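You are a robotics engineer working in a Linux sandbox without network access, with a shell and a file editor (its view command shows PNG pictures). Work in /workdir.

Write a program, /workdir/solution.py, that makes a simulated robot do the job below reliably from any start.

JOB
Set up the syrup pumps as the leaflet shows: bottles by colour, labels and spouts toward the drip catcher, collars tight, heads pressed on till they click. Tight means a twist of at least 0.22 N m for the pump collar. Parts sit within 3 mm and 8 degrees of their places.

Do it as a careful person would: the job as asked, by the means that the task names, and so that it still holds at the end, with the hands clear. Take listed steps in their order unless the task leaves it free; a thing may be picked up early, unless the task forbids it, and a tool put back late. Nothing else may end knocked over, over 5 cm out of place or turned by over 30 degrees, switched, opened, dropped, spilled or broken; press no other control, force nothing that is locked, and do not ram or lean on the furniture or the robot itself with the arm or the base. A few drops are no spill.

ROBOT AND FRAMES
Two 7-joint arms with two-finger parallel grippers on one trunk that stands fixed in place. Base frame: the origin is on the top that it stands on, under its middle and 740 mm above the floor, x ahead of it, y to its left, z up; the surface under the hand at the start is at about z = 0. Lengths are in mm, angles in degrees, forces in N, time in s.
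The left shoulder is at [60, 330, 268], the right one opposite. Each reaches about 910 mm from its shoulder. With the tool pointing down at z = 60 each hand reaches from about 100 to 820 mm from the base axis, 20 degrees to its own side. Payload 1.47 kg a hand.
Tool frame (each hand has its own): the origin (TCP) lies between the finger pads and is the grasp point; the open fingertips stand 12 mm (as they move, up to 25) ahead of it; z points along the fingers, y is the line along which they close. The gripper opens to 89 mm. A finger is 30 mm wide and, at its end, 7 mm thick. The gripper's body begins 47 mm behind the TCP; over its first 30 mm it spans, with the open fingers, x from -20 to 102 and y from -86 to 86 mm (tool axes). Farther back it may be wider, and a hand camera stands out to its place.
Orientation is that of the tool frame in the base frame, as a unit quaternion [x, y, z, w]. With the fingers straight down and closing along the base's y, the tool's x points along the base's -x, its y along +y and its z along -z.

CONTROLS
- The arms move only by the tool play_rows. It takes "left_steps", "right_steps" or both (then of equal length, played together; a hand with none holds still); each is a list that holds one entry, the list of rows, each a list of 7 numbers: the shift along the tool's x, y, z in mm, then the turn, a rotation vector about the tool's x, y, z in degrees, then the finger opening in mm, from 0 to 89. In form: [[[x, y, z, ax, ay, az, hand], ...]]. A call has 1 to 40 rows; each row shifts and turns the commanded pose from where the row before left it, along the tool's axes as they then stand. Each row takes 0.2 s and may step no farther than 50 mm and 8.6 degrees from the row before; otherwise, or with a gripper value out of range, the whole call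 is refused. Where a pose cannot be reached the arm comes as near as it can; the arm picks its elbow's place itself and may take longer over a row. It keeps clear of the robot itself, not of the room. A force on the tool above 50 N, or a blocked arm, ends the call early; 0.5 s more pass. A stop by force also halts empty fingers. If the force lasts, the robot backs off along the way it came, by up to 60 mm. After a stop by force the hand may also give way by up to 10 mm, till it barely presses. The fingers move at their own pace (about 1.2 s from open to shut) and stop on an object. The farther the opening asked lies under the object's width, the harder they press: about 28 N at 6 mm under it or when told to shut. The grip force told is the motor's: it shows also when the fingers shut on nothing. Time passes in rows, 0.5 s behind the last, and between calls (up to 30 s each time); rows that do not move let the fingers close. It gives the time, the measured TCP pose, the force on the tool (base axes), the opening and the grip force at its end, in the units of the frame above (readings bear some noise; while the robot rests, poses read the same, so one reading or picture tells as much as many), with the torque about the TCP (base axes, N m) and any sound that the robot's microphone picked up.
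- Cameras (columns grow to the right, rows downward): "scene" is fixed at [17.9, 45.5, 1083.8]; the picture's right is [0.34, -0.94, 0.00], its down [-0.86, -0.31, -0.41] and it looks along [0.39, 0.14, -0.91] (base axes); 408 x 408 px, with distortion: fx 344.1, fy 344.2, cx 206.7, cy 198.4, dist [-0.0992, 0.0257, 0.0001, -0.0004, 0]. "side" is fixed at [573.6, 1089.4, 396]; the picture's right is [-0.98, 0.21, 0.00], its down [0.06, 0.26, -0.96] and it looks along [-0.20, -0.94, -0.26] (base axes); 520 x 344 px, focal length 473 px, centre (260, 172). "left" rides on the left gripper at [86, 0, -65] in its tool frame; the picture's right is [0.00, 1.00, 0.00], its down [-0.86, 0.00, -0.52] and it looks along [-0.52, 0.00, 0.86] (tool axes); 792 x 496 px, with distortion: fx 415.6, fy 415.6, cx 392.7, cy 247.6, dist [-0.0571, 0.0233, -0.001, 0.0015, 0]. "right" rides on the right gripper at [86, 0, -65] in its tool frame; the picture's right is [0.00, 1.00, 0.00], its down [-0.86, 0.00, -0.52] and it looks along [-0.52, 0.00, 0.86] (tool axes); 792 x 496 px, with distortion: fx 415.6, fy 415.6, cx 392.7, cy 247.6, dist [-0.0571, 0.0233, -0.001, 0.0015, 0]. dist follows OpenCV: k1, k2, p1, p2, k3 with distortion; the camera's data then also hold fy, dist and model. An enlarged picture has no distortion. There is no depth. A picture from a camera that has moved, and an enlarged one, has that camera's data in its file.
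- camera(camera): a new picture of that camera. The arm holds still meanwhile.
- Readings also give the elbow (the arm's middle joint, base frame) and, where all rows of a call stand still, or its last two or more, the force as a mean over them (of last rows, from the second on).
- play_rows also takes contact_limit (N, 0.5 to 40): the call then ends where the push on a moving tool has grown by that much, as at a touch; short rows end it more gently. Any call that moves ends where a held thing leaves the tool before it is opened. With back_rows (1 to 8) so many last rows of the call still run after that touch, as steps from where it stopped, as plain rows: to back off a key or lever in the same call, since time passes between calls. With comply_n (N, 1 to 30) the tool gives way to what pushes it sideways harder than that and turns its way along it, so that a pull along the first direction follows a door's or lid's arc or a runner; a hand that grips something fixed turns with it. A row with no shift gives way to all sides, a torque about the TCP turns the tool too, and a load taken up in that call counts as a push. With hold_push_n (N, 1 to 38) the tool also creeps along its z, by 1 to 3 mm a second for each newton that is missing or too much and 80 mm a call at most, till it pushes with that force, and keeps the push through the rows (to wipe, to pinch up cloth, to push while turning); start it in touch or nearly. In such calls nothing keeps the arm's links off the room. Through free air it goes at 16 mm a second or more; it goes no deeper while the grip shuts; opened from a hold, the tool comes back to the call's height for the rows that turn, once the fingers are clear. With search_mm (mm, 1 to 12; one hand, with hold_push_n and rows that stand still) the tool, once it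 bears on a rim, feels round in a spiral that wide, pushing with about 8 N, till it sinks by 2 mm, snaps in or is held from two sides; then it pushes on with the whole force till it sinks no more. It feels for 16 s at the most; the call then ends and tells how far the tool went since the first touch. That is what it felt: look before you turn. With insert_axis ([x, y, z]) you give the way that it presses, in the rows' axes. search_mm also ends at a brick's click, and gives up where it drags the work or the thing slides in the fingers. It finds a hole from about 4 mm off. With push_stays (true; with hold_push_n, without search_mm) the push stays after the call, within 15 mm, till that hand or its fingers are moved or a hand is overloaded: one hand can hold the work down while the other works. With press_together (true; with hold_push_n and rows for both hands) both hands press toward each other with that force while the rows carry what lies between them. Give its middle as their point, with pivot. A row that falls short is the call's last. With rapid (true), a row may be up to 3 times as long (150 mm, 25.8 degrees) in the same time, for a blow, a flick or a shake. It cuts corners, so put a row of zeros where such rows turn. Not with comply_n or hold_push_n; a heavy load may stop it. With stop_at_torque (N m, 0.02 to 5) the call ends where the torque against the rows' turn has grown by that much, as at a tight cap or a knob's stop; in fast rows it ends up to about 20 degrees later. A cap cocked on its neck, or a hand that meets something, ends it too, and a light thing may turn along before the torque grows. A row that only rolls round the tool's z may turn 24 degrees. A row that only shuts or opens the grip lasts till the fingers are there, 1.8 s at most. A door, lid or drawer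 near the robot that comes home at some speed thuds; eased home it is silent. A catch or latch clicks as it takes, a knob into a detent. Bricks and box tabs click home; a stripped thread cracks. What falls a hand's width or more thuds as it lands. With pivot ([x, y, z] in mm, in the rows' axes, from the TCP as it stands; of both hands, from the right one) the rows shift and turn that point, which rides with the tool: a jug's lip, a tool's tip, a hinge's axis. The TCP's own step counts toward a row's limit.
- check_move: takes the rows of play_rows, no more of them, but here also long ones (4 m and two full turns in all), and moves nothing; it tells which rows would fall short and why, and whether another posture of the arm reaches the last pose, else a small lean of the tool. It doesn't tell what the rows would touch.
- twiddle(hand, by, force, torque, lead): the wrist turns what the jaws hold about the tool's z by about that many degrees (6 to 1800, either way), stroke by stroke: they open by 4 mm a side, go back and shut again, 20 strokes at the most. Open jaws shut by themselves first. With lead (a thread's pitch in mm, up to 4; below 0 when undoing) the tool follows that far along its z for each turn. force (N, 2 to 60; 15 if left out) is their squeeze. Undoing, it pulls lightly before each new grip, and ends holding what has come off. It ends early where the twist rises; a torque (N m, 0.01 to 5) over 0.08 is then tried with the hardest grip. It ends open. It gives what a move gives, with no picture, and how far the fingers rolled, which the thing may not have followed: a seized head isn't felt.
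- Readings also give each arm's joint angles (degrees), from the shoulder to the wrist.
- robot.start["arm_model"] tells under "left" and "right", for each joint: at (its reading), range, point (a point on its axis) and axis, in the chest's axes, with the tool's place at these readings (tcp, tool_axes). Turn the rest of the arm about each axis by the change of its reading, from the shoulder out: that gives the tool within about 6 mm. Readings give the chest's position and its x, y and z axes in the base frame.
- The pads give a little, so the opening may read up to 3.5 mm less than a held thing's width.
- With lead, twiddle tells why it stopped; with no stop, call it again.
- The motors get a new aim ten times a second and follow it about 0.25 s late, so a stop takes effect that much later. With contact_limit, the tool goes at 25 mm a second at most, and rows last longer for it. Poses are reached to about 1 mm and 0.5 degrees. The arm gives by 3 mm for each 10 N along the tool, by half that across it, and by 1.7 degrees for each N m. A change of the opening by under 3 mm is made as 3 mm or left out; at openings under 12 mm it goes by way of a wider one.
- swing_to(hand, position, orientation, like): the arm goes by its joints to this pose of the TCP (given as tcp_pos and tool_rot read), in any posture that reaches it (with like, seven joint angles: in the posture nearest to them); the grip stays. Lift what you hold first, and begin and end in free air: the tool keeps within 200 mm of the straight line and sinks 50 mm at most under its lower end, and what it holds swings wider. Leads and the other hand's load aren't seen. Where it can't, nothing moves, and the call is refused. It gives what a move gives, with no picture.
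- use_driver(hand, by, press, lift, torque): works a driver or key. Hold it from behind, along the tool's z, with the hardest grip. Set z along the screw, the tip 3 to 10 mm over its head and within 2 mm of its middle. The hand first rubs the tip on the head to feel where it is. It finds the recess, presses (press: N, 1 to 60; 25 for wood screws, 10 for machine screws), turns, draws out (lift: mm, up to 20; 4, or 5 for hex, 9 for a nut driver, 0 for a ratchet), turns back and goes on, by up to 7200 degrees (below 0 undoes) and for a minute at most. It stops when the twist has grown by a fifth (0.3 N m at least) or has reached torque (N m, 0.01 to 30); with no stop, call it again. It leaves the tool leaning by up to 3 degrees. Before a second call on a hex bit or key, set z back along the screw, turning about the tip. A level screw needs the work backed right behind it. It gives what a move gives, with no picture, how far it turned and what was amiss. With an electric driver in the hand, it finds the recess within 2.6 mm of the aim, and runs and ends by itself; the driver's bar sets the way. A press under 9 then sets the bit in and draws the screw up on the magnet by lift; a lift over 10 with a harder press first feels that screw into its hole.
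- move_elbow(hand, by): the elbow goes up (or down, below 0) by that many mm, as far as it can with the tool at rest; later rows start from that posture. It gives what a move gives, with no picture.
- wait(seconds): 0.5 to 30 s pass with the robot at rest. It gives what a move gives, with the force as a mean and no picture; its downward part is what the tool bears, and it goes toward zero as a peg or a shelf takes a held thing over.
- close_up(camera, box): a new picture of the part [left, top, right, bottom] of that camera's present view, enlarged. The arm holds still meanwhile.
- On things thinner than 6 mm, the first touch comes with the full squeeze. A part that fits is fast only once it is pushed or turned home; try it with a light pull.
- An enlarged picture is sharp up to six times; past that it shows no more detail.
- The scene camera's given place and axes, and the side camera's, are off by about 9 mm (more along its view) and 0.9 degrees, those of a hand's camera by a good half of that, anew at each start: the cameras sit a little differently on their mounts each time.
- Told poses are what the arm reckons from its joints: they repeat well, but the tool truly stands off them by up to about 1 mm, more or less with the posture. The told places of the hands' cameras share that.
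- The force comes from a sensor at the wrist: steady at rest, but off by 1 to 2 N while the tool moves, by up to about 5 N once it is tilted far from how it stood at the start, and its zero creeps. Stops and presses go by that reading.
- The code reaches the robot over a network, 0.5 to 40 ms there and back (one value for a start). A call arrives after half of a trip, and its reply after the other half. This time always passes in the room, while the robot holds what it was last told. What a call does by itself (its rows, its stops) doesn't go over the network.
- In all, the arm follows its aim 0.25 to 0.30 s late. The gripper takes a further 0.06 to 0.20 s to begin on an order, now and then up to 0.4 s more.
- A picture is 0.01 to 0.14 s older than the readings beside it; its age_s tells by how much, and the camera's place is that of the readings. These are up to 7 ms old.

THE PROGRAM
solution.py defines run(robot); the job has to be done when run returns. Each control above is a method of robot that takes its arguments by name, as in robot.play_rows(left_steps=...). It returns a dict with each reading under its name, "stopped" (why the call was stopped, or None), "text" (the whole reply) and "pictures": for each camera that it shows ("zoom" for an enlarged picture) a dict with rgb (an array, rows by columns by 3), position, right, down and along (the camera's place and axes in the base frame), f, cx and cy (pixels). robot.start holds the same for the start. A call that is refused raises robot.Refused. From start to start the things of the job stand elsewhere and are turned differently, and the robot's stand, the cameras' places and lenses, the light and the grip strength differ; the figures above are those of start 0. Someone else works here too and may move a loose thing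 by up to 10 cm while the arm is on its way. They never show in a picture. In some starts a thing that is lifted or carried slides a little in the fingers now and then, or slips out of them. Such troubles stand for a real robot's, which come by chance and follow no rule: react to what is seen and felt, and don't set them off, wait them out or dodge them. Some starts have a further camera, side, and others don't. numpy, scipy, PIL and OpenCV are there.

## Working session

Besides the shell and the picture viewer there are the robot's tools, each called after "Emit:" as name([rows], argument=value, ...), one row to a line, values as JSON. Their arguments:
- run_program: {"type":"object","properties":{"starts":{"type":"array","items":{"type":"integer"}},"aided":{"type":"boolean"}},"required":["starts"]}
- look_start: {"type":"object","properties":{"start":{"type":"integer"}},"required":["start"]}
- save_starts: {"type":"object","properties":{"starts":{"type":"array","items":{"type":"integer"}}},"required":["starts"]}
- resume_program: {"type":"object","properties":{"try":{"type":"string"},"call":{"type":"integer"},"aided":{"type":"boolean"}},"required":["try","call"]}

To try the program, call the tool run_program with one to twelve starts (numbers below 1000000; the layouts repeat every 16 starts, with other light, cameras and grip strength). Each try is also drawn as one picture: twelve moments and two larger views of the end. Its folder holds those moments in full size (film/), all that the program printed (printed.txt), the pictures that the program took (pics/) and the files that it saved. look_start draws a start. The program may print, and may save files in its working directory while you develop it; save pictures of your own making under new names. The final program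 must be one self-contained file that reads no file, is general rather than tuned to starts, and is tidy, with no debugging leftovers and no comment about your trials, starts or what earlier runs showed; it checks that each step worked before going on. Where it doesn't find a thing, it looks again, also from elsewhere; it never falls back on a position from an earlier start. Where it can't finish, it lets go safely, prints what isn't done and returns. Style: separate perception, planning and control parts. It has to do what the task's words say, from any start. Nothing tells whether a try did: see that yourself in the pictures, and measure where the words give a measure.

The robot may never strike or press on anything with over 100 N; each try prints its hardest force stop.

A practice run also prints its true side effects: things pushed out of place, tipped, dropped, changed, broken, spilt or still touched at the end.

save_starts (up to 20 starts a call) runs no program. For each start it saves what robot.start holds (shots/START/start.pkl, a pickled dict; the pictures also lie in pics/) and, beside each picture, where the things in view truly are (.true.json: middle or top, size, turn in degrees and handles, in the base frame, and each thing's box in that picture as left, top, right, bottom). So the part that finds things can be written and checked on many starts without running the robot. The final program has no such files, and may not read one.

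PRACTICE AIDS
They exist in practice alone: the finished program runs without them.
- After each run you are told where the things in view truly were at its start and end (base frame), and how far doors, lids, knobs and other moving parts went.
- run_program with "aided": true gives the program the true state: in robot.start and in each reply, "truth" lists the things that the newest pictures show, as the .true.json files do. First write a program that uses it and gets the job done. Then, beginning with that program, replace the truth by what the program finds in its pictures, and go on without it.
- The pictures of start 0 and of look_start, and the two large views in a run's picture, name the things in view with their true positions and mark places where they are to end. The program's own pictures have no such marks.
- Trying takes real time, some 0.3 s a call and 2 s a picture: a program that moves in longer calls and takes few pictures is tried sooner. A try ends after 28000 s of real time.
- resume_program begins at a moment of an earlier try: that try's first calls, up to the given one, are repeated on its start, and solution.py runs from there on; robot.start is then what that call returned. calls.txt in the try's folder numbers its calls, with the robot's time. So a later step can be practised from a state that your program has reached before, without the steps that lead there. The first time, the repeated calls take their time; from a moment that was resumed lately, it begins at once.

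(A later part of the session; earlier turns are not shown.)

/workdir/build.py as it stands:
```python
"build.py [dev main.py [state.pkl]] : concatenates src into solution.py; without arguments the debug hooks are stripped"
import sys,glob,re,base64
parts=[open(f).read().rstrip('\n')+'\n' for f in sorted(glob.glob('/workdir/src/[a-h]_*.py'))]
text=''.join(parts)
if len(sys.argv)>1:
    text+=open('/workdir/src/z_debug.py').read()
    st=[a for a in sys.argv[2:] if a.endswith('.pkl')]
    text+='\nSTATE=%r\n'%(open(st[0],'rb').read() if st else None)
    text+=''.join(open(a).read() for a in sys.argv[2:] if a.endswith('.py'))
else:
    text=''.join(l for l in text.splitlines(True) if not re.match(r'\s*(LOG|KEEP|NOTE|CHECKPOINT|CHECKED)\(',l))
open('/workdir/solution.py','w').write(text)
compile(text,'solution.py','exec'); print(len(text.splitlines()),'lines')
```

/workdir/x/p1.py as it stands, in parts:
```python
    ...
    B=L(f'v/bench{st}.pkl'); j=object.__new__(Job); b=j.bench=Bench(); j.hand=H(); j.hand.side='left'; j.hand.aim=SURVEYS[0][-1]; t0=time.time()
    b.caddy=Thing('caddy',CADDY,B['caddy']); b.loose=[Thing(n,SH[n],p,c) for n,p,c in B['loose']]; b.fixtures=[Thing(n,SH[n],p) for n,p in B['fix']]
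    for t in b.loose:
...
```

```bash
cd /workdir; sed -i "s/b.caddy=Thing('caddy',CADDY,B\['caddy'\]);/b.colours=LEAFLET_COLOURS; &/" x/p1.py x/p2.py; export OMP_NUM_THREADS=1 OPENBLAS_NUM_THREADS=1; (timeout 550 python3 x/p1.py 0 2 4 6 8 10 12 14 > v/a.txt 2>&1 & timeout 550 python3 x/p1.py 1 3 5 7 9 11 13 15 > v/b.txt 2>&1; wait); cat v/a.txt v/b.txt
```

```text
0 ca13 bo11 bo29/STAGE[ 300. -175.] bo20/L12 bo4 bo5 bo10 bo9 co6 co13 co9/L12 sp5 sp10 sp2 he4 he11 he22/L12 50s
2 ca57/L34 bo13 bo11 bo12 bo7 bo5 bo11 co9 co7 co26/L24 sp7 sp5 sp8 he6 he13/L12 he5 91s
4 ca4 bo13/L12 bo19 bo4 bo4 bo12 bo12/L12 co2 co9 co9/L12 sp2 sp6 sp9/L12 he2 he6 he11 29s
6 ca7 bo53/L24/STAGE[400. -25.] bo2 bo8 bo4 bo5 bo12/L12 bo14/L12 co2 co3 co10/L12 sp2 sp2 sp9/L12 he2 he4 he24/L24/STAGE[325.   0.] he2 55s
8 ca15 bo8 bo6 bo7 bo2 bo8 bo15/L12 co2 co9/L12 co23/L24 sp2 sp2 sp2 he2 he5 he4 31s
10 ca4 bo5 bo16 bo6 bo2 bo2 bo7 co2 co3 co22/L24/STAGE[350. -50.] co2 sp2 sp2 sp3 he3 he4 he35/L24/STAGE[200. -75.] he2 101s
12 ca4 bo4 bo7 bo17/L12 bo2 bo2 bo2 co9/L12 co10/L12 co16/L12 sp2 sp9/L12 sp23/L24 he2 he3 he12/L12 28s
14 ca3 bo2 bo3 bo15 bo2 bo2 bo6 co2 co2 co9/L12 sp2 sp2 sp9/L12 he3 he4 he18/L12 32s
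1 ca7 bo4 bo3 bo5 bo2 bo2 bo2 co7 co9/L12 co14/L12 sp2 sp2 sp11/L12 he2 he2 he22/L12/STAGE[350. 325.] he2 53s
3 ca5 bo11/L12 bo5 bo6 bo2 bo4 bo11/L12 co2 co9/L12 co11/L12 sp2 sp9/L12 sp9/L12 he2 he3 he12/L12 34s
5 ca4 bo6 bo7 bo3 bo2 bo5 bo10/L12 co2 co5 co23/L24 sp2 sp2 sp9/L12 he2 he4 he6 34s
7 ca5 bo6 bo7 bo4 bo2 bo8 bo15/L12 co3 co5 co9/L12 sp9 sp23/L24 sp23/L24/STAGE[225. -75.] sp2 he2 he2 he5 80s
9 ca13/L12 bo7 bo16 bo5 bo2 bo7 bo9 co3 co10/L12 co11/L12 sp2 sp9/L12 sp25/L24/STAGE[125. 100.] sp2 he3 he7 he3 92s
11 ca4 bo12/L12 bo13 bo2 bo2 bo13/L12 bo15/L12 co2 co8 co13/L12 sp2 sp7 sp2 he4 he8 he5 31s
13 ca3 bo32/L24/STAGE[400. 350.] bo2 bo4 bo3 bo2 bo5 bo11/L12 co2 co2 co8 sp2 sp9/L12 sp10/L12 he2 he4 he22/L24/STAGE[275. -50.] he2 56s
15 ca13 bo4 bo3 bo4 bo6 bo9 bo12/L12 co2 co2 co11/L12 sp2 sp2 sp9/L12 he3 he4 he5 30s
```

```bash
cd /workdir; python3 build.py dev
```

```text
2056 lines
```

Emit:
run_program(starts=[19,20,21,22,23,24,25,27,28,29,30,31], aided=true)

```text
start 19: the program ran to its end; ended at 1204 s after 573 calls; force stops 0; side effects: none; picture: runs/029_start19/film.png
truly, at the start (base frame, mm): syrup caddy middle [444.0, 181.0, 17.0], turned -156.0 degrees; drip catcher middle [325.0, -113.0, 9.0], turned -135.0 degrees; syrup bottle middle [410.0, 453.0, 64.0], turned -5.0 degrees; pump body middle [719.0, 392.0, 99.0], turned -137.0 degrees; pump spring middle [186.0, 228.0, 12.0], turned 21.0 degrees; syrup bottle middle [715.0, 598.0, 64.0], turned -125.0 degrees; pump body middle [671.0, 348.0, 99.0], turned -137.0 degrees; pump spring middle [302.0, 250.0, 12.0], turned 72.0 degrees; syrup bottle middle [509.0, 386.0, 64.0], turned -48.0 degrees; pump body middle [623.0, 304.0, 99.0], turned -137.0 degrees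; pump spring middle [35.0, 163.0, 12.0], turned -126.0 degrees; pump collar middle [195.0, 127.0, 10.0], turned 101.0 degrees; pump collar middle [100.0, 133.0, 10.0], turned -39.0 degrees; pump collar middle [116.0, 55.0, 10.0], turned -85.0 degrees; pump head middle [282.0, 43.0, 14.0], turned -151.0 degrees; pump head middle [204.0, -38.0, 14.0], turned -170.0 degrees
truly, at the end (base frame, mm): syrup caddy middle [444.0, 181.0, 17.0], turned -156.0 degrees; drip catcher middle [429.0, 217.0, 17.0], turned -156.0 degrees; syrup bottle middle [535.0, 186.0, 74.0], turned -156.0 degrees; pump body middle [380.0, 117.0, 108.0], turned -179.0 degrees; pump spring middle [535.0, 186.0, 157.0], turned 49.0 degrees; syrup bottle middle [458.0, 151.0, 74.0], turned -156.0 degrees; pump body middle [535.0, 186.0, 108.0], turned -156.0 degrees; pump spring middle [458.0, 152.0, 157.0], turned 66.0 degrees; syrup bottle middle [380.0, 117.0, 74.0], turned -156.0 degrees; pump body middle [457.0, 152.0, 108.0], turned -157.0 degrees; pump spring middle [380.0, 118.0, 157.0], turned -55.0 degrees; pump collar middle [458.0, 151.0, 135.0], turned 110.0 degrees; pump collar middle [535.0, 186.0, 135.0], turned 5.0 degrees; pump collar middle [380.0, 117.0, 135.0], turned -58.0 degrees; pump head middle [527.0, 204.0, 184.0], turned -157.0 degrees; pump head middle [451.0, 170.0, 184.0], turned -160.0 degrees
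Setback: the fingers did not close on the collar.
Setback: the body is not where it was.

start 20: the program ran to its end; ended at 964 s after 442 calls; force stops 0; side effects: none; picture: runs/029_start20/film.png
truly, at the start (base frame, mm): syrup caddy middle [365.0, 234.0, 17.0], turned -5.0 degrees; drip catcher middle [343.0, -111.0, 9.0], turned -132.0 degrees; syrup bottle middle [551.0, 471.0, 64.0], turned 52.0 degrees; pump body middle [732.0, 355.0, 99.0], turned -122.0 degrees; pump spring middle [517.0, 80.0, 12.0], turned -77.0 degrees; syrup bottle middle [751.0, 533.0, 64.0], turned -53.0 degrees; pump body middle [698.0, 300.0, 99.0], turned -122.0 degrees; pump spring middle [237.0, -129.0, 12.0], turned 163.0 degrees; syrup bottle middle [427.0, 457.0, 64.0], turned 115.0 degrees; pump body middle [663.0, 245.0, 99.0], turned -122.0 degrees; pump spring middle [141.0, 184.0, 12.0], turned -125.0 degrees; pump collar middle [221.0, 94.0, 10.0], turned -103.0 degrees; pump collar middle [80.0, 136.0, 10.0], turned -22.0 degrees; pump collar middle [144.0, -62.0, 10.0], turned 42.0 degrees; pump head middle [318.0, 2.0, 14.0], turned -137.0 degrees; pump head middle [213.0, -8.0, 14.0], turned -61.0 degrees
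truly, at the end (base frame, mm): syrup caddy middle [365.0, 234.0, 17.0], turned -5.0 degrees; drip catcher middle [370.0, 195.0, 20.0], turned 175.0 degrees; syrup bottle middle [284.0, 273.0, 74.0], turned -4.0 degrees; pump body middle [453.0, 258.0, 108.0], turned -139.0 degrees; pump spring middle [283.0, 273.0, 157.0], turned -68.0 degrees; syrup bottle middle [368.0, 266.0, 74.0], turned -5.0 degrees; pump body middle [284.0, 273.0, 108.0], turned -140.0 degrees; pump spring middle [368.0, 265.0, 157.0], turned -141.0 degrees; syrup bottle middle [453.0, 258.0, 74.0], turned -5.0 degrees; pump body middle [369.0, 266.0, 108.0], turned -126.0 degrees; pump spring middle [453.0, 257.0, 157.0], turned -72.0 degrees; pump collar middle [368.0, 266.0, 135.0], turned -73.0 degrees; pump collar middle [453.0, 258.0, 135.0], turned 37.0 degrees; pump collar middle [284.0, 273.0, 135.0], turned 88.0 degrees; pump head middle [282.0, 253.0, 184.0], turned -6.0 degrees; pump head middle [367.0, 246.0, 184.0], turned -4.0 degrees

start 21: the program ran to its end; ended at 1094 s after 503 calls; force stops 0; side effects: none; picture: runs/029_start21/film.png
truly, at the start (base frame, mm): syrup caddy middle [394.0, 207.0, 17.0], turned -138.0 degrees; drip catcher middle [295.0, -147.0, 9.0], turned 41.0 degrees; syrup bottle middle [593.0, 452.0, 64.0], turned 49.0 degrees; pump body middle [716.0, 374.0, 99.0], turned -127.0 degrees; pump spring middle [266.0, 321.0, 12.0], turned -26.0 degrees; syrup bottle middle [559.0, 532.0, 64.0], turned 62.0 degrees; pump body middle [677.0, 322.0, 99.0], turned -127.0 degrees; pump spring middle [521.0, 133.0, 12.0], turned -51.0 degrees; syrup bottle middle [446.0, 448.0, 64.0], turned -93.0 degrees; pump body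 middle [639.0, 270.0, 99.0], turned -127.0 degrees; pump spring middle [257.0, 59.0, 12.0], turned 178.0 degrees; pump collar middle [155.0, 251.0, 10.0], turned 133.0 degrees; pump collar middle [182.0, 139.0, 10.0], turned -21.0 degrees; pump collar middle [22.0, 101.0, 10.0], turned -103.0 degrees; pump head middle [387.0, -5.0, 14.0], turned 80.0 degrees; pump head middle [240.0, -37.0, 14.0], turned -174.0 degrees
truly, at the end (base frame, mm): syrup caddy middle [394.0, 207.0, 17.0], turned -138.0 degrees; drip catcher middle [373.0, 240.0, 20.0], turned 42.0 degrees; syrup bottle middle [480.0, 239.0, 74.0], turned -138.0 degrees; pump body middle [353.0, 126.0, 108.0], turned -158.0 degrees; pump spring middle [353.0, 126.0, 157.0], turned -58.0 degrees; syrup bottle middle [416.0, 182.0, 74.0], turned -138.0 degrees; pump body middle [479.0, 239.0, 108.0], turned -140.0 degrees; pump spring middle [417.0, 182.0, 157.0], turned -53.0 degrees; syrup bottle middle [353.0, 126.0, 74.0], turned -138.0 degrees; pump body middle [416.0, 183.0, 108.0], turned -141.0 degrees; pump spring middle [479.0, 238.0, 157.0], turned -148.0 degrees; pump collar middle [353.0, 126.0, 135.0], turned 132.0 degrees; pump collar middle [416.0, 182.0, 135.0], turned 32.0 degrees; pump collar middle [479.0, 239.0, 135.0], turned -27.0 degrees; pump head middle [465.0, 253.0, 184.0], turned -136.0 degrees; pump head middle [403.0, 198.0, 184.0], turned -139.0 degrees
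Setback: the fingers did not close on the collar.

start 22: the program ran to its end; ended at 312 s after 210 calls; force stops 0; side effects: none; picture: runs/029_start22/film.png
truly, at the start (base frame, mm): syrup caddy middle [382.0, 278.0, 17.0], turned -49.0 degrees; drip catcher middle [346.0, -102.0, 9.0], turned -123.0 degrees; syrup bottle middle [612.0, 557.0, 64.0], turned 169.0 degrees; pump body middle [748.0, 387.0, 99.0], turned -124.0 degrees; pump spring middle [185.0, 134.0, 12.0], turned 60.0 degrees; syrup bottle middle [818.0, 474.0, 64.0], turned 177.0 degrees; pump body middle [711.0, 334.0, 99.0], turned -124.0 degrees; pump spring middle [502.0, 28.0, 12.0], turned 88.0 degrees; syrup bottle middle [494.0, 361.0, 64.0], turned 69.0 degrees; pump body middle [675.0, 280.0, 99.0], turned -124.0 degrees; pump spring middle [189.0, 224.0, 12.0], turned 79.0 degrees; pump collar middle [303.0, 47.0, 10.0], turned -128.0 degrees; pump collar middle [101.0, 72.0, 10.0], turned 35.0 degrees; pump collar middle [158.0, 34.0, 10.0], turned 152.0 degrees; pump head middle [279.0, -28.0, 14.0], turned -130.0 degrees; pump head middle [201.0, -56.0, 14.0], turned 116.0 degrees
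truly, at the end (base frame, mm): syrup caddy middle [382.0, 278.0, 17.0], turned -49.0 degrees; drip catcher middle [346.0, -102.0, 9.0], turned -123.0 degrees; syrup bottle middle [612.0, 557.0, 64.0], turned 169.0 degrees; pump body middle [748.0, 387.0, 99.0], turned -124.0 degrees; pump spring middle [185.0, 134.0, 12.0], turned 60.0 degrees; syrup bottle middle [818.0, 474.0, 64.0], turned 177.0 degrees; pump body middle [711.0, 334.0, 99.0], turned -124.0 degrees; pump spring middle [502.0, 28.0, 12.0], turned 88.0 degrees; syrup bottle middle [494.0, 361.0, 64.0], turned 69.0 degrees; pump body middle [675.0, 280.0, 99.0], turned -124.0 degrees; pump spring middle [189.0, 224.0, 12.0], turned 79.0 degrees; pump collar middle [303.0, 47.0, 10.0], turned -128.0 degrees; pump collar middle [101.0, 72.0, 10.0], turned 35.0 degrees; pump collar middle [158.0, 34.0, 10.0], turned 152.0 degrees; pump head middle [279.0, -28.0, 14.0], turned -130.0 degrees; pump head middle [201.0, -56.0, 14.0], turned 116.0 degrees
Setback: the green bottle's label does not show.
Setback: the green bottle's label does not show.
Setback: the green bottle's label does not show.
Not done: 22 ('install', 'catcher')

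start 23: the program ran to its end; ended at 1056 s after 466 calls; force stops 0; side effects: none; picture: runs/029_start23/film.png
truly, at the start (base frame, mm): syrup caddy middle [380.0, 199.0, 17.0], turned -119.0 degrees; drip catcher middle [359.0, -91.0, 9.0], turned -127.0 degrees; syrup bottle middle [572.0, 399.0, 64.0], turned 52.0 degrees; pump body middle [751.0, 353.0, 99.0], turned -139.0 degrees; pump spring middle [551.0, 297.0, 12.0], turned -28.0 degrees; syrup bottle middle [504.0, 529.0, 64.0], turned 109.0 degrees; pump body middle [702.0, 310.0, 99.0], turned -139.0 degrees; pump spring middle [596.0, 212.0, 12.0], turned -100.0 degrees; syrup bottle middle [458.0, 430.0, 64.0], turned 51.0 degrees; pump body middle [653.0, 268.0, 99.0], turned -139.0 degrees; pump spring middle [158.0, 258.0, 12.0], turned 157.0 degrees; pump collar middle [108.0, 149.0, 10.0], turned -60.0 degrees; pump collar middle [151.0, -2.0, 10.0], turned 2.0 degrees; pump collar middle [167.0, -170.0, 10.0], turned -176.0 degrees; pump head middle [311.0, 2.0, 14.0], turned -140.0 degrees; pump head middle [219.0, 70.0, 14.0], turned -162.0 degrees
truly, at the end (base frame, mm): syrup caddy middle [380.0, 199.0, 17.0], turned -119.0 degrees; drip catcher middle [346.0, 217.0, 17.0], turned -119.0 degrees; syrup bottle middle [450.0, 258.0, 74.0], turned -119.0 degrees; pump body middle [367.0, 109.0, 108.0], turned -179.0 degrees; pump spring middle [410.0, 184.0, 157.0], turned -42.0 degrees; syrup bottle middle [409.0, 184.0, 74.0], turned -119.0 degrees; pump body middle [450.0, 258.0, 108.0], turned -149.0 degrees; pump spring middle [367.0, 109.0, 157.0], turned -128.0 degrees; syrup bottle middle [367.0, 109.0, 74.0], turned -119.0 degrees; pump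 body middle [410.0, 184.0, 108.0], turned -148.0 degrees; pump spring middle [450.0, 257.0, 157.0], turned -172.0 degrees; pump collar middle [367.0, 109.0, 135.0], turned -48.0 degrees; pump collar middle [409.0, 184.0, 135.0], turned 39.0 degrees; pump collar middle [450.0, 258.0, 135.0], turned -124.0 degrees; pump head middle [392.0, 194.0, 184.0], turned -120.0 degrees; pump head middle [432.0, 267.0, 184.0], turned -119.0 degrees

start 24: the program ran to its end; ended at 1186 s after 554 calls; force stops 0; side effects: none; picture: runs/029_start24/film.png
truly, at the start (base frame, mm): syrup caddy middle [359.0, 340.0, 17.0], turned -56.0 degrees; drip catcher middle [325.0, -113.0, 9.0], turned -135.0 degrees; syrup bottle middle [587.0, 447.0, 64.0], turned -34.0 degrees; pump body middle [754.0, 328.0, 99.0], turned -149.0 degrees; pump spring middle [477.0, 59.0, 12.0], turned 53.0 degrees; syrup bottle middle [715.0, 506.0, 64.0], turned 67.0 degrees; pump body middle [698.0, 295.0, 99.0], turned -149.0 degrees; pump spring middle [216.0, 130.0, 12.0], turned 8.0 degrees; syrup bottle middle [467.0, 441.0, 64.0], turned 146.0 degrees; pump body middle [642.0, 261.0, 99.0], turned -149.0 degrees; pump spring middle [306.0, 14.0, 12.0], turned -43.0 degrees; pump collar middle [256.0, 233.0, 10.0], turned 173.0 degrees; pump collar middle [163.0, 258.0, 10.0], turned 143.0 degrees; pump collar middle [80.0, 142.0, 10.0], turned -103.0 degrees; pump head middle [453.0, 118.0, 14.0], turned 117.0 degrees; pump head middle [199.0, 1.0, 14.0], turned -108.0 degrees
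truly, at the end (base frame, mm): syrup caddy middle [359.0, 340.0, 17.0], turned -56.0 degrees; drip catcher middle [327.0, 318.0, 17.0], turned -56.0 degrees; syrup bottle middle [338.0, 429.0, 74.0], turned -56.0 degrees; pump body middle [434.0, 287.0, 108.0], turned -155.0 degrees; pump spring middle [433.0, 287.0, 157.0], turned 88.0 degrees; syrup bottle middle [387.0, 358.0, 74.0], turned -56.0 degrees; pump body middle [339.0, 429.0, 108.0], turned -126.0 degrees; pump spring middle [339.0, 429.0, 157.0], turned 86.0 degrees; syrup bottle middle [433.0, 287.0, 74.0], turned -55.0 degrees; pump body middle [387.0, 357.0, 108.0], turned -126.0 degrees; pump spring middle [386.0, 357.0, 157.0], turned 21.0 degrees; pump collar middle [387.0, 358.0, 135.0], turned -160.0 degrees; pump collar middle [433.0, 287.0, 135.0], turned 164.0 degrees; pump collar middle [338.0, 429.0, 135.0], turned -2.0 degrees; pump head middle [323.0, 417.0, 184.0], turned -53.0 degrees; pump head middle [370.0, 346.0, 184.0], turned -56.0 degrees
Setback: the body is not where it was.
Setback: the body is not where it was.
Setback: the body is not where it was.
Not done: 2 ('install', 'head')

start 25: the program ran to its end; ended at 1697 s after 850 calls; force stops 0; side effects: none; picture: runs/029_start25/film.png
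truly, at the start (base frame, mm): syrup caddy middle [287.0, 170.0, 17.0], turned -56.0 degrees; drip catcher middle [384.0, -267.0, 9.0], turned 168.0 degrees; syrup bottle middle [507.0, 401.0, 64.0], turned -10.0 degrees; pump body middle [708.0, 338.0, 99.0], turned -163.0 degrees; pump spring middle [434.0, 198.0, 12.0], turned -123.0 degrees; syrup bottle middle [465.0, 580.0, 64.0], turned 84.0 degrees; pump body middle [645.0, 320.0, 99.0], turned -163.0 degrees; pump spring middle [111.0, -73.0, 12.0], turned 123.0 degrees; syrup bottle middle [378.0, 411.0, 64.0], turned 130.0 degrees; pump body middle [583.0, 301.0, 99.0], turned -163.0 degrees; pump spring middle [68.0, 42.0, 12.0], turned -94.0 degrees; pump collar middle [219.0, 48.0, 10.0], turned -30.0 degrees; pump collar middle [88.0, 159.0, 10.0], turned -118.0 degrees; pump collar middle [116.0, -176.0, 10.0], turned 125.0 degrees; pump head middle [404.0, -11.0, 14.0], turned -164.0 degrees; pump head middle [271.0, -87.0, 14.0], turned 8.0 degrees
truly, at the end (base frame, mm): syrup caddy middle [287.0, 170.0, 17.0], turned -56.0 degrees; drip catcher middle [256.0, 149.0, 17.0], turned -56.0 degrees; syrup bottle middle [268.0, 259.0, 74.0], turned -56.0 degrees; pump body middle [362.0, 118.0, 108.0], turned 153.0 degrees; syrup bottle middle [315.0, 188.0, 74.0], turned -56.0 degrees; pump body middle [315.0, 188.0, 108.0], turned 168.0 degrees; pump spring middle [267.0, 258.0, 157.0], turned 175.0 degrees; syrup bottle middle [362.0, 118.0, 74.0], turned -54.0 degrees; pump body middle [268.0, 258.0, 108.0], turned 180.0 degrees; pump spring middle [362.0, 118.0, 157.0], turned -149.0 degrees; pump collar middle [315.0, 188.0, 135.0], turned -5.0 degrees; pump collar middle [268.0, 259.0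, 135.0], turned 75.0 degrees; pump collar middle [362.0, 118.0, 135.0], turned 165.0 degrees; pump head middle [251.0, 247.0, 184.0], turned -56.0 degrees; pump head middle [299.0, 177.0, 184.0], turned -56.0 degrees; pump head middle [186.0, -132.0, 10.0], turned -132.0 degrees
Setback: the left arm was stopped: stopped in row 11 (left hand): the held thing left the tool; the commanded pose is now the measured one.
Setback: the left arm was stopped: stopped in row 4 (left hand): the held thing left the tool; the commanded pose is now the measured one.
Setback: the body is not where it was.
Setback: no head is to be seen within reach.
Setback: no head is to be seen within reach.
Setback: no head is to be seen within reach.
Not done: 2 ('install', 'head')

start 27: the program ran to its end; ended at 1122 s after 506 calls; force stops 1, the hardest at 50 N; side effects: none; picture: runs/029_start27/film.png
truly, at the start (base frame, mm): syrup caddy middle [360.0, 251.0, 17.0], turned 14.0 degrees; drip catcher middle [331.0, -199.0, 9.0], turned 85.0 degrees; syrup bottle middle [669.0, 533.0, 64.0], turned 52.0 degrees; pump body middle [751.0, 418.0, 99.0], turned -139.0 degrees; pump spring middle [524.0, 138.0, 12.0], turned 163.0 degrees; syrup bottle middle [719.0, 590.0, 64.0], turned -38.0 degrees; pump body middle [702.0, 375.0, 99.0], turned -139.0 degrees; pump spring middle [407.0, 3.0, 12.0], turned -149.0 degrees; syrup bottle middle [422.0, 466.0, 64.0], turned 24.0 degrees; pump body middle [653.0, 332.0, 99.0], turned -139.0 degrees; pump spring middle [445.0, 54.0, 12.0], turned -19.0 degrees; pump collar middle [168.0, 148.0, 10.0], turned -15.0 degrees; pump collar middle [207.0, 29.0, 10.0], turned -44.0 degrees; pump collar middle [101.0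, 64.0, 10.0], turned -76.0 degrees; pump head middle [308.0, 8.0, 14.0], turned -141.0 degrees; pump head middle [252.0, -92.0, 14.0], turned 140.0 degrees
truly, at the end (base frame, mm): syrup caddy middle [359.0, 251.0, 17.0], turned 14.0 degrees; drip catcher middle [368.0, 214.0, 17.0], turned -166.0 degrees; syrup bottle middle [269.0, 262.0, 74.0], turned 15.0 degrees; pump body middle [435.0, 303.0, 108.0], turned -151.0 degrees; pump spring middle [353.0, 281.0, 157.0], turned 176.0 degrees; syrup bottle middle [352.0, 282.0, 74.0], turned 14.0 degrees; pump body middle [269.0, 261.0, 108.0], turned -47.0 degrees; pump spring middle [269.0, 262.0, 157.0], turned -116.0 degrees; syrup bottle middle [434.0, 303.0, 74.0], turned 15.0 degrees; pump body middle [353.0, 282.0, 108.0], turned -151.0 degrees; pump spring middle [435.0, 304.0, 157.0], turned 10.0 degrees; pump collar middle [269.0, 262.0, 135.0], turned 21.0 degrees; pump collar middle [352.0, 282.0, 135.0], turned 3.0 degrees; pump collar middle [434.0, 303.0, 135.0], turned -12.0 degrees; pump head middle [358.0, 262.0, 184.0], turned 14.0 degrees; pump head middle [274.0, 242.0, 184.0], turned 13.0 degrees
Setback: the fingers did not close on the collar.

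start 28: the program ran to its end; ended at 992 s after 439 calls; force stops 0; side effects: none; picture: runs/029_start28/film.png
truly, at the start (base frame, mm): syrup caddy middle [412.0, 177.0, 17.0], turned -33.0 degrees; drip catcher middle [313.0, -182.0, 9.0], turned -153.0 degrees; syrup bottle middle [432.0, 534.0, 64.0], turned -177.0 degrees; pump body middle [647.0, 360.0, 99.0], turned -115.0 degrees; pump spring middle [222.0, 284.0, 12.0], turned -63.0 degrees; syrup bottle middle [532.0, 611.0, 64.0], turned -96.0 degrees; pump body middle [619.0, 302.0, 99.0], turned -115.0 degrees; pump spring middle [107.0, 205.0, 12.0], turned -79.0 degrees; syrup bottle middle [201.0, 390.0, 64.0], turned -33.0 degrees; pump body middle [592.0, 243.0, 99.0], turned -115.0 degrees; pump spring middle [134.0, -93.0, 12.0], turned 42.0 degrees; pump collar middle [193.0, 197.0, 10.0], turned -109.0 degrees; pump collar middle [67.0, 124.0, 10.0], turned -137.0 degrees; pump collar middle [104.0, -48.0, 10.0], turned -77.0 degrees; pump head middle [356.0, 5.0, 14.0], turned -97.0 degrees; pump head middle [264.0, -66.0, 14.0], turned -88.0 degrees
truly, at the end (base frame, mm): syrup caddy middle [412.0, 177.0, 17.0], turned -33.0 degrees; drip catcher middle [391.0, 145.0, 17.0], turned -33.0 degrees; syrup bottle middle [359.0, 251.0, 74.0], turned -33.0 degrees; pump body middle [430.0, 204.0, 108.0], turned -139.0 degrees; pump spring middle [360.0, 251.0, 157.0], turned -66.0 degrees; syrup bottle middle [430.0, 204.0, 74.0], turned -33.0 degrees; pump body middle [359.0, 251.0, 108.0], turned -121.0 degrees; pump spring middle [500.0, 156.0, 157.0], turned -39.0 degrees; syrup bottle middle [501.0, 157.0, 74.0], turned -33.0 degrees; pump body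 middle [500.0, 156.0, 108.0], turned -124.0 degrees; pump spring middle [430.0, 204.0, 157.0], turned 97.0 degrees; pump collar middle [430.0, 204.0, 135.0], turned -94.0 degrees; pump collar middle [359.0, 251.0, 135.0], turned -74.0 degrees; pump collar middle [501.0, 157.0, 135.0], turned -32.0 degrees; pump head middle [348.0, 234.0, 184.0], turned -33.0 degrees; pump head middle [419.0, 187.0, 184.0], turned -33.0 degrees

start 29: the program ran to its end; ended at 375 s after 246 calls; force stops 0; side effects: none; picture: runs/029_start29/film.png
truly, at the start (base frame, mm): syrup caddy middle [471.0, 135.0, 17.0], turned 41.0 degrees; drip catcher middle [345.0, -163.0, 9.0], turned -103.0 degrees; syrup bottle middle [643.0, 487.0, 64.0], turned 46.0 degrees; pump body middle [726.0, 341.0, 99.0], turned -136.0 degrees; pump spring middle [185.0, -124.0, 12.0], turned -36.0 degrees; syrup bottle middle [827.0, 395.0, 64.0], turned 137.0 degrees; pump body middle [679.0, 296.0, 99.0], turned -136.0 degrees; pump spring middle [166.0, 220.0, 12.0], turned -89.0 degrees; syrup bottle middle [443.0, 535.0, 64.0], turned 19.0 degrees; pump body middle [632.0, 250.0, 99.0], turned -136.0 degrees; pump spring middle [128.0, 26.0, 12.0], turned -130.0 degrees; pump collar middle [168.0, 58.0, 10.0], turned 137.0 degrees; pump collar middle [226.0, 131.0, 10.0], turned -17.0 degrees; pump collar middle [82.0, 88.0, 10.0], turned 65.0 degrees; pump head middle [294.0, 8.0, 14.0], turned 12.0 degrees; pump head middle [257.0, -56.0, 14.0], turned -125.0 degrees
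truly, at the end (base frame, mm): syrup caddy middle [471.0, 135.0, 17.0], turned 41.0 degrees; drip catcher middle [345.0, -163.0, 9.0], turned -103.0 degrees; syrup bottle middle [643.0, 487.0, 64.0], turned 46.0 degrees; pump body middle [726.0, 341.0, 99.0], turned -136.0 degrees; pump spring middle [185.0, -124.0, 12.0], turned -36.0 degrees; syrup bottle middle [827.0, 395.0, 64.0], turned 137.0 degrees; pump body middle [679.0, 296.0, 99.0], turned -136.0 degrees; pump spring middle [166.0, 220.0, 12.0], turned -89.0 degrees; syrup bottle middle [443.0, 535.0, 64.0], turned 19.0 degrees; pump body middle [632.0, 250.0, 99.0], turned -136.0 degrees; pump spring middle [128.0, 26.0, 12.0], turned -130.0 degrees; pump collar middle [168.0, 58.0, 10.0], turned 137.0 degrees; pump collar middle [226.0, 131.0, 10.0], turned -17.0 degrees; pump collar middle [82.0, 88.0, 10.0], turned 65.0 degrees; pump head middle [294.0, 8.0, 14.0], turned 12.0 degrees; pump head middle [257.0, -56.0, 14.0], turned -125.0 degrees
Setback: the green bottle's label does not show.
Setback: the green bottle's label does not show.
Setback: the green bottle's label does not show.
Not done: 22 ('install', 'catcher')

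start 30: the program ran to its end; ended at 1276 s after 621 calls; force stops 1, the hardest at 50 N; side effects: none; picture: runs/029_start30/film.png
truly, at the start (base frame, mm): syrup caddy middle [417.0, 182.0, 17.0], turned 149.0 degrees; drip catcher middle [306.0, -192.0, 9.0], turned -140.0 degrees; syrup bottle middle [571.0, 452.0, 64.0], turned -126.0 degrees; pump body middle [680.0, 363.0, 99.0], turned -128.0 degrees; pump spring middle [174.0, -56.0, 12.0], turned -67.0 degrees; syrup bottle middle [493.0, 543.0, 64.0], turned -123.0 degrees; pump body middle [640.0, 312.0, 99.0], turned -128.0 degrees; pump spring middle [192.0, -111.0, 12.0], turned 142.0 degrees; syrup bottle middle [418.0, 438.0, 64.0], turned 70.0 degrees; pump body middle [600.0, 260.0, 99.0], turned -128.0 degrees; pump spring middle [180.0, 204.0, 12.0], turned -128.0 degrees; pump collar middle [190.0, 84.0, 10.0], turned 33.0 degrees; pump collar middle [67.0, 168.0, 10.0], turned 58.0 degrees; pump collar middle [44.0, -117.0, 10.0], turned -152.0 degrees; pump head middle [284.0, 19.0, 14.0], turned 22.0 degrees; pump head middle [260.0, -80.0, 14.0], turned 60.0 degrees
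truly, at the end (base frame, mm): syrup caddy middle [417.0, 182.0, 17.0], turned 149.0 degrees; drip catcher middle [427.0, 221.0, 20.0], turned -31.0 degrees; syrup bottle middle [473.0, 111.0, 74.0], turned 149.0 degrees; pump body middle [327.0, 198.0, 108.0], turned -148.0 degrees; pump spring middle [400.0, 155.0, 157.0], turned -22.0 degrees; syrup bottle middle [400.0, 154.0, 74.0], turned 149.0 degrees; pump body middle [474.0, 111.0, 108.0], turned -151.0 degrees; pump spring middle [474.0, 110.0, 157.0], turned -175.0 degrees; syrup bottle middle [327.0, 198.0, 74.0], turned 151.0 degrees; pump body middle [401.0, 154.0, 108.0], turned -154.0 degrees; pump spring middle [327.0, 198.0, 157.0], turned -112.0 degrees; pump collar middle [400.0, 154.0, 135.0], turned 63.0 degrees; pump collar middle [327.0, 198.0, 135.0], turned 105.0 degrees; pump collar middle [473.0, 111.0, 135.0], turned -106.0 degrees; pump head middle [484.0, 128.0, 184.0], turned 149.0 degrees; pump head middle [411.0, 172.0, 184.0], turned 150.0 degrees
Setback: the body is not where it was.
Setback: the body is not where it was.
Setback: the body is not where it was.
Setback: the body is not where it was.
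Not done: 2 ('install', 'head')

start 31: the program ran to its end; ended at 988 s after 441 calls; force stops 0; side effects: none; picture: runs/029_start31/film.png
truly, at the start (base frame, mm): syrup caddy middle [456.0, 172.0, 17.0], turned 125.0 degrees; drip catcher middle [365.0, -107.0, 9.0], turned -133.0 degrees; syrup bottle middle [506.0, 372.0, 64.0], turned -147.0 degrees; pump body middle [724.0, 412.0, 99.0], turned -110.0 degrees; pump spring middle [237.0, -183.0, 12.0], turned -145.0 degrees; syrup bottle middle [611.0, 511.0, 64.0], turned -99.0 degrees; pump body middle [702.0, 351.0, 99.0], turned -110.0 degrees; pump spring middle [255.0, 264.0, 12.0], turned -100.0 degrees; syrup bottle middle [388.0, 444.0, 64.0], turned 81.0 degrees; pump body middle [680.0, 290.0, 99.0], turned -110.0 degrees; pump spring middle [198.0, 61.0, 12.0], turned 73.0 degrees; pump collar middle [247.0, 158.0, 10.0], turned -167.0 degrees; pump collar middle [122.0, 104.0, 10.0], turned -136.0 degrees; pump collar middle [123.0, 17.0, 10.0], turned -144.0 degrees; pump head middle [330.0, 11.0, 14.0], turned 126.0 degrees; pump head middle [216.0, -25.0, 14.0], turned -137.0 degrees
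truly, at the end (base frame, mm): syrup caddy middle [456.0, 172.0, 17.0], turned 125.0 degrees; drip catcher middle [487.0, 194.0, 17.0], turned -55.0 degrees; syrup bottle middle [478.0, 83.0, 74.0], turned 125.0 degrees; pump body middle [382.0, 222.0, 108.0], turned -100.0 degrees; pump spring middle [478.0, 82.0, 157.0], turned -110.0 degrees; syrup bottle middle [430.0, 153.0, 74.0], turned 125.0 degrees; pump body middle [478.0, 83.0, 108.0], turned -145.0 degrees; pump spring middle [382.0, 222.0, 157.0], turned -114.0 degrees; syrup bottle middle [382.0, 223.0, 74.0], turned 125.0 degrees; pump body middle [431.0, 153.0, 108.0], turned -130.0 degrees; pump spring middle [432.0, 153.0, 157.0], turned 106.0 degrees; pump collar middle [478.0, 83.0, 135.0], turned -171.0 degrees; pump collar middle [430.0, 153.0, 135.0], turned -95.0 degrees; pump collar middle [382.0, 223.0, 135.0], turned -89.0 degrees; pump head middle [447.0, 165.0, 184.0], turned 128.0 degrees; pump head middle [494.0, 95.0, 184.0], turned 128.0 degrees
```

```bash
cd /workdir; ls; wc -l src/*
```

```text
ba.py
build.py
dev.py
fake.py
geo.py
lg.py
meas.py
mont.py
pics
runs
shots
solution.py
src
start0
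truths.py
v
x
    91 src/a_geometry.py
   291 src/b_models.py
   291 src/c_vision.py
    70 src/d_chart.py
   255 src/d_survey.py
   353 src/e_plan.py
   171 src/f_control.py
   225 src/g_job.py
   226 src/h_steps.py
    66 src/x_base.py
    84 src/z_debug.py
  2123 total
```

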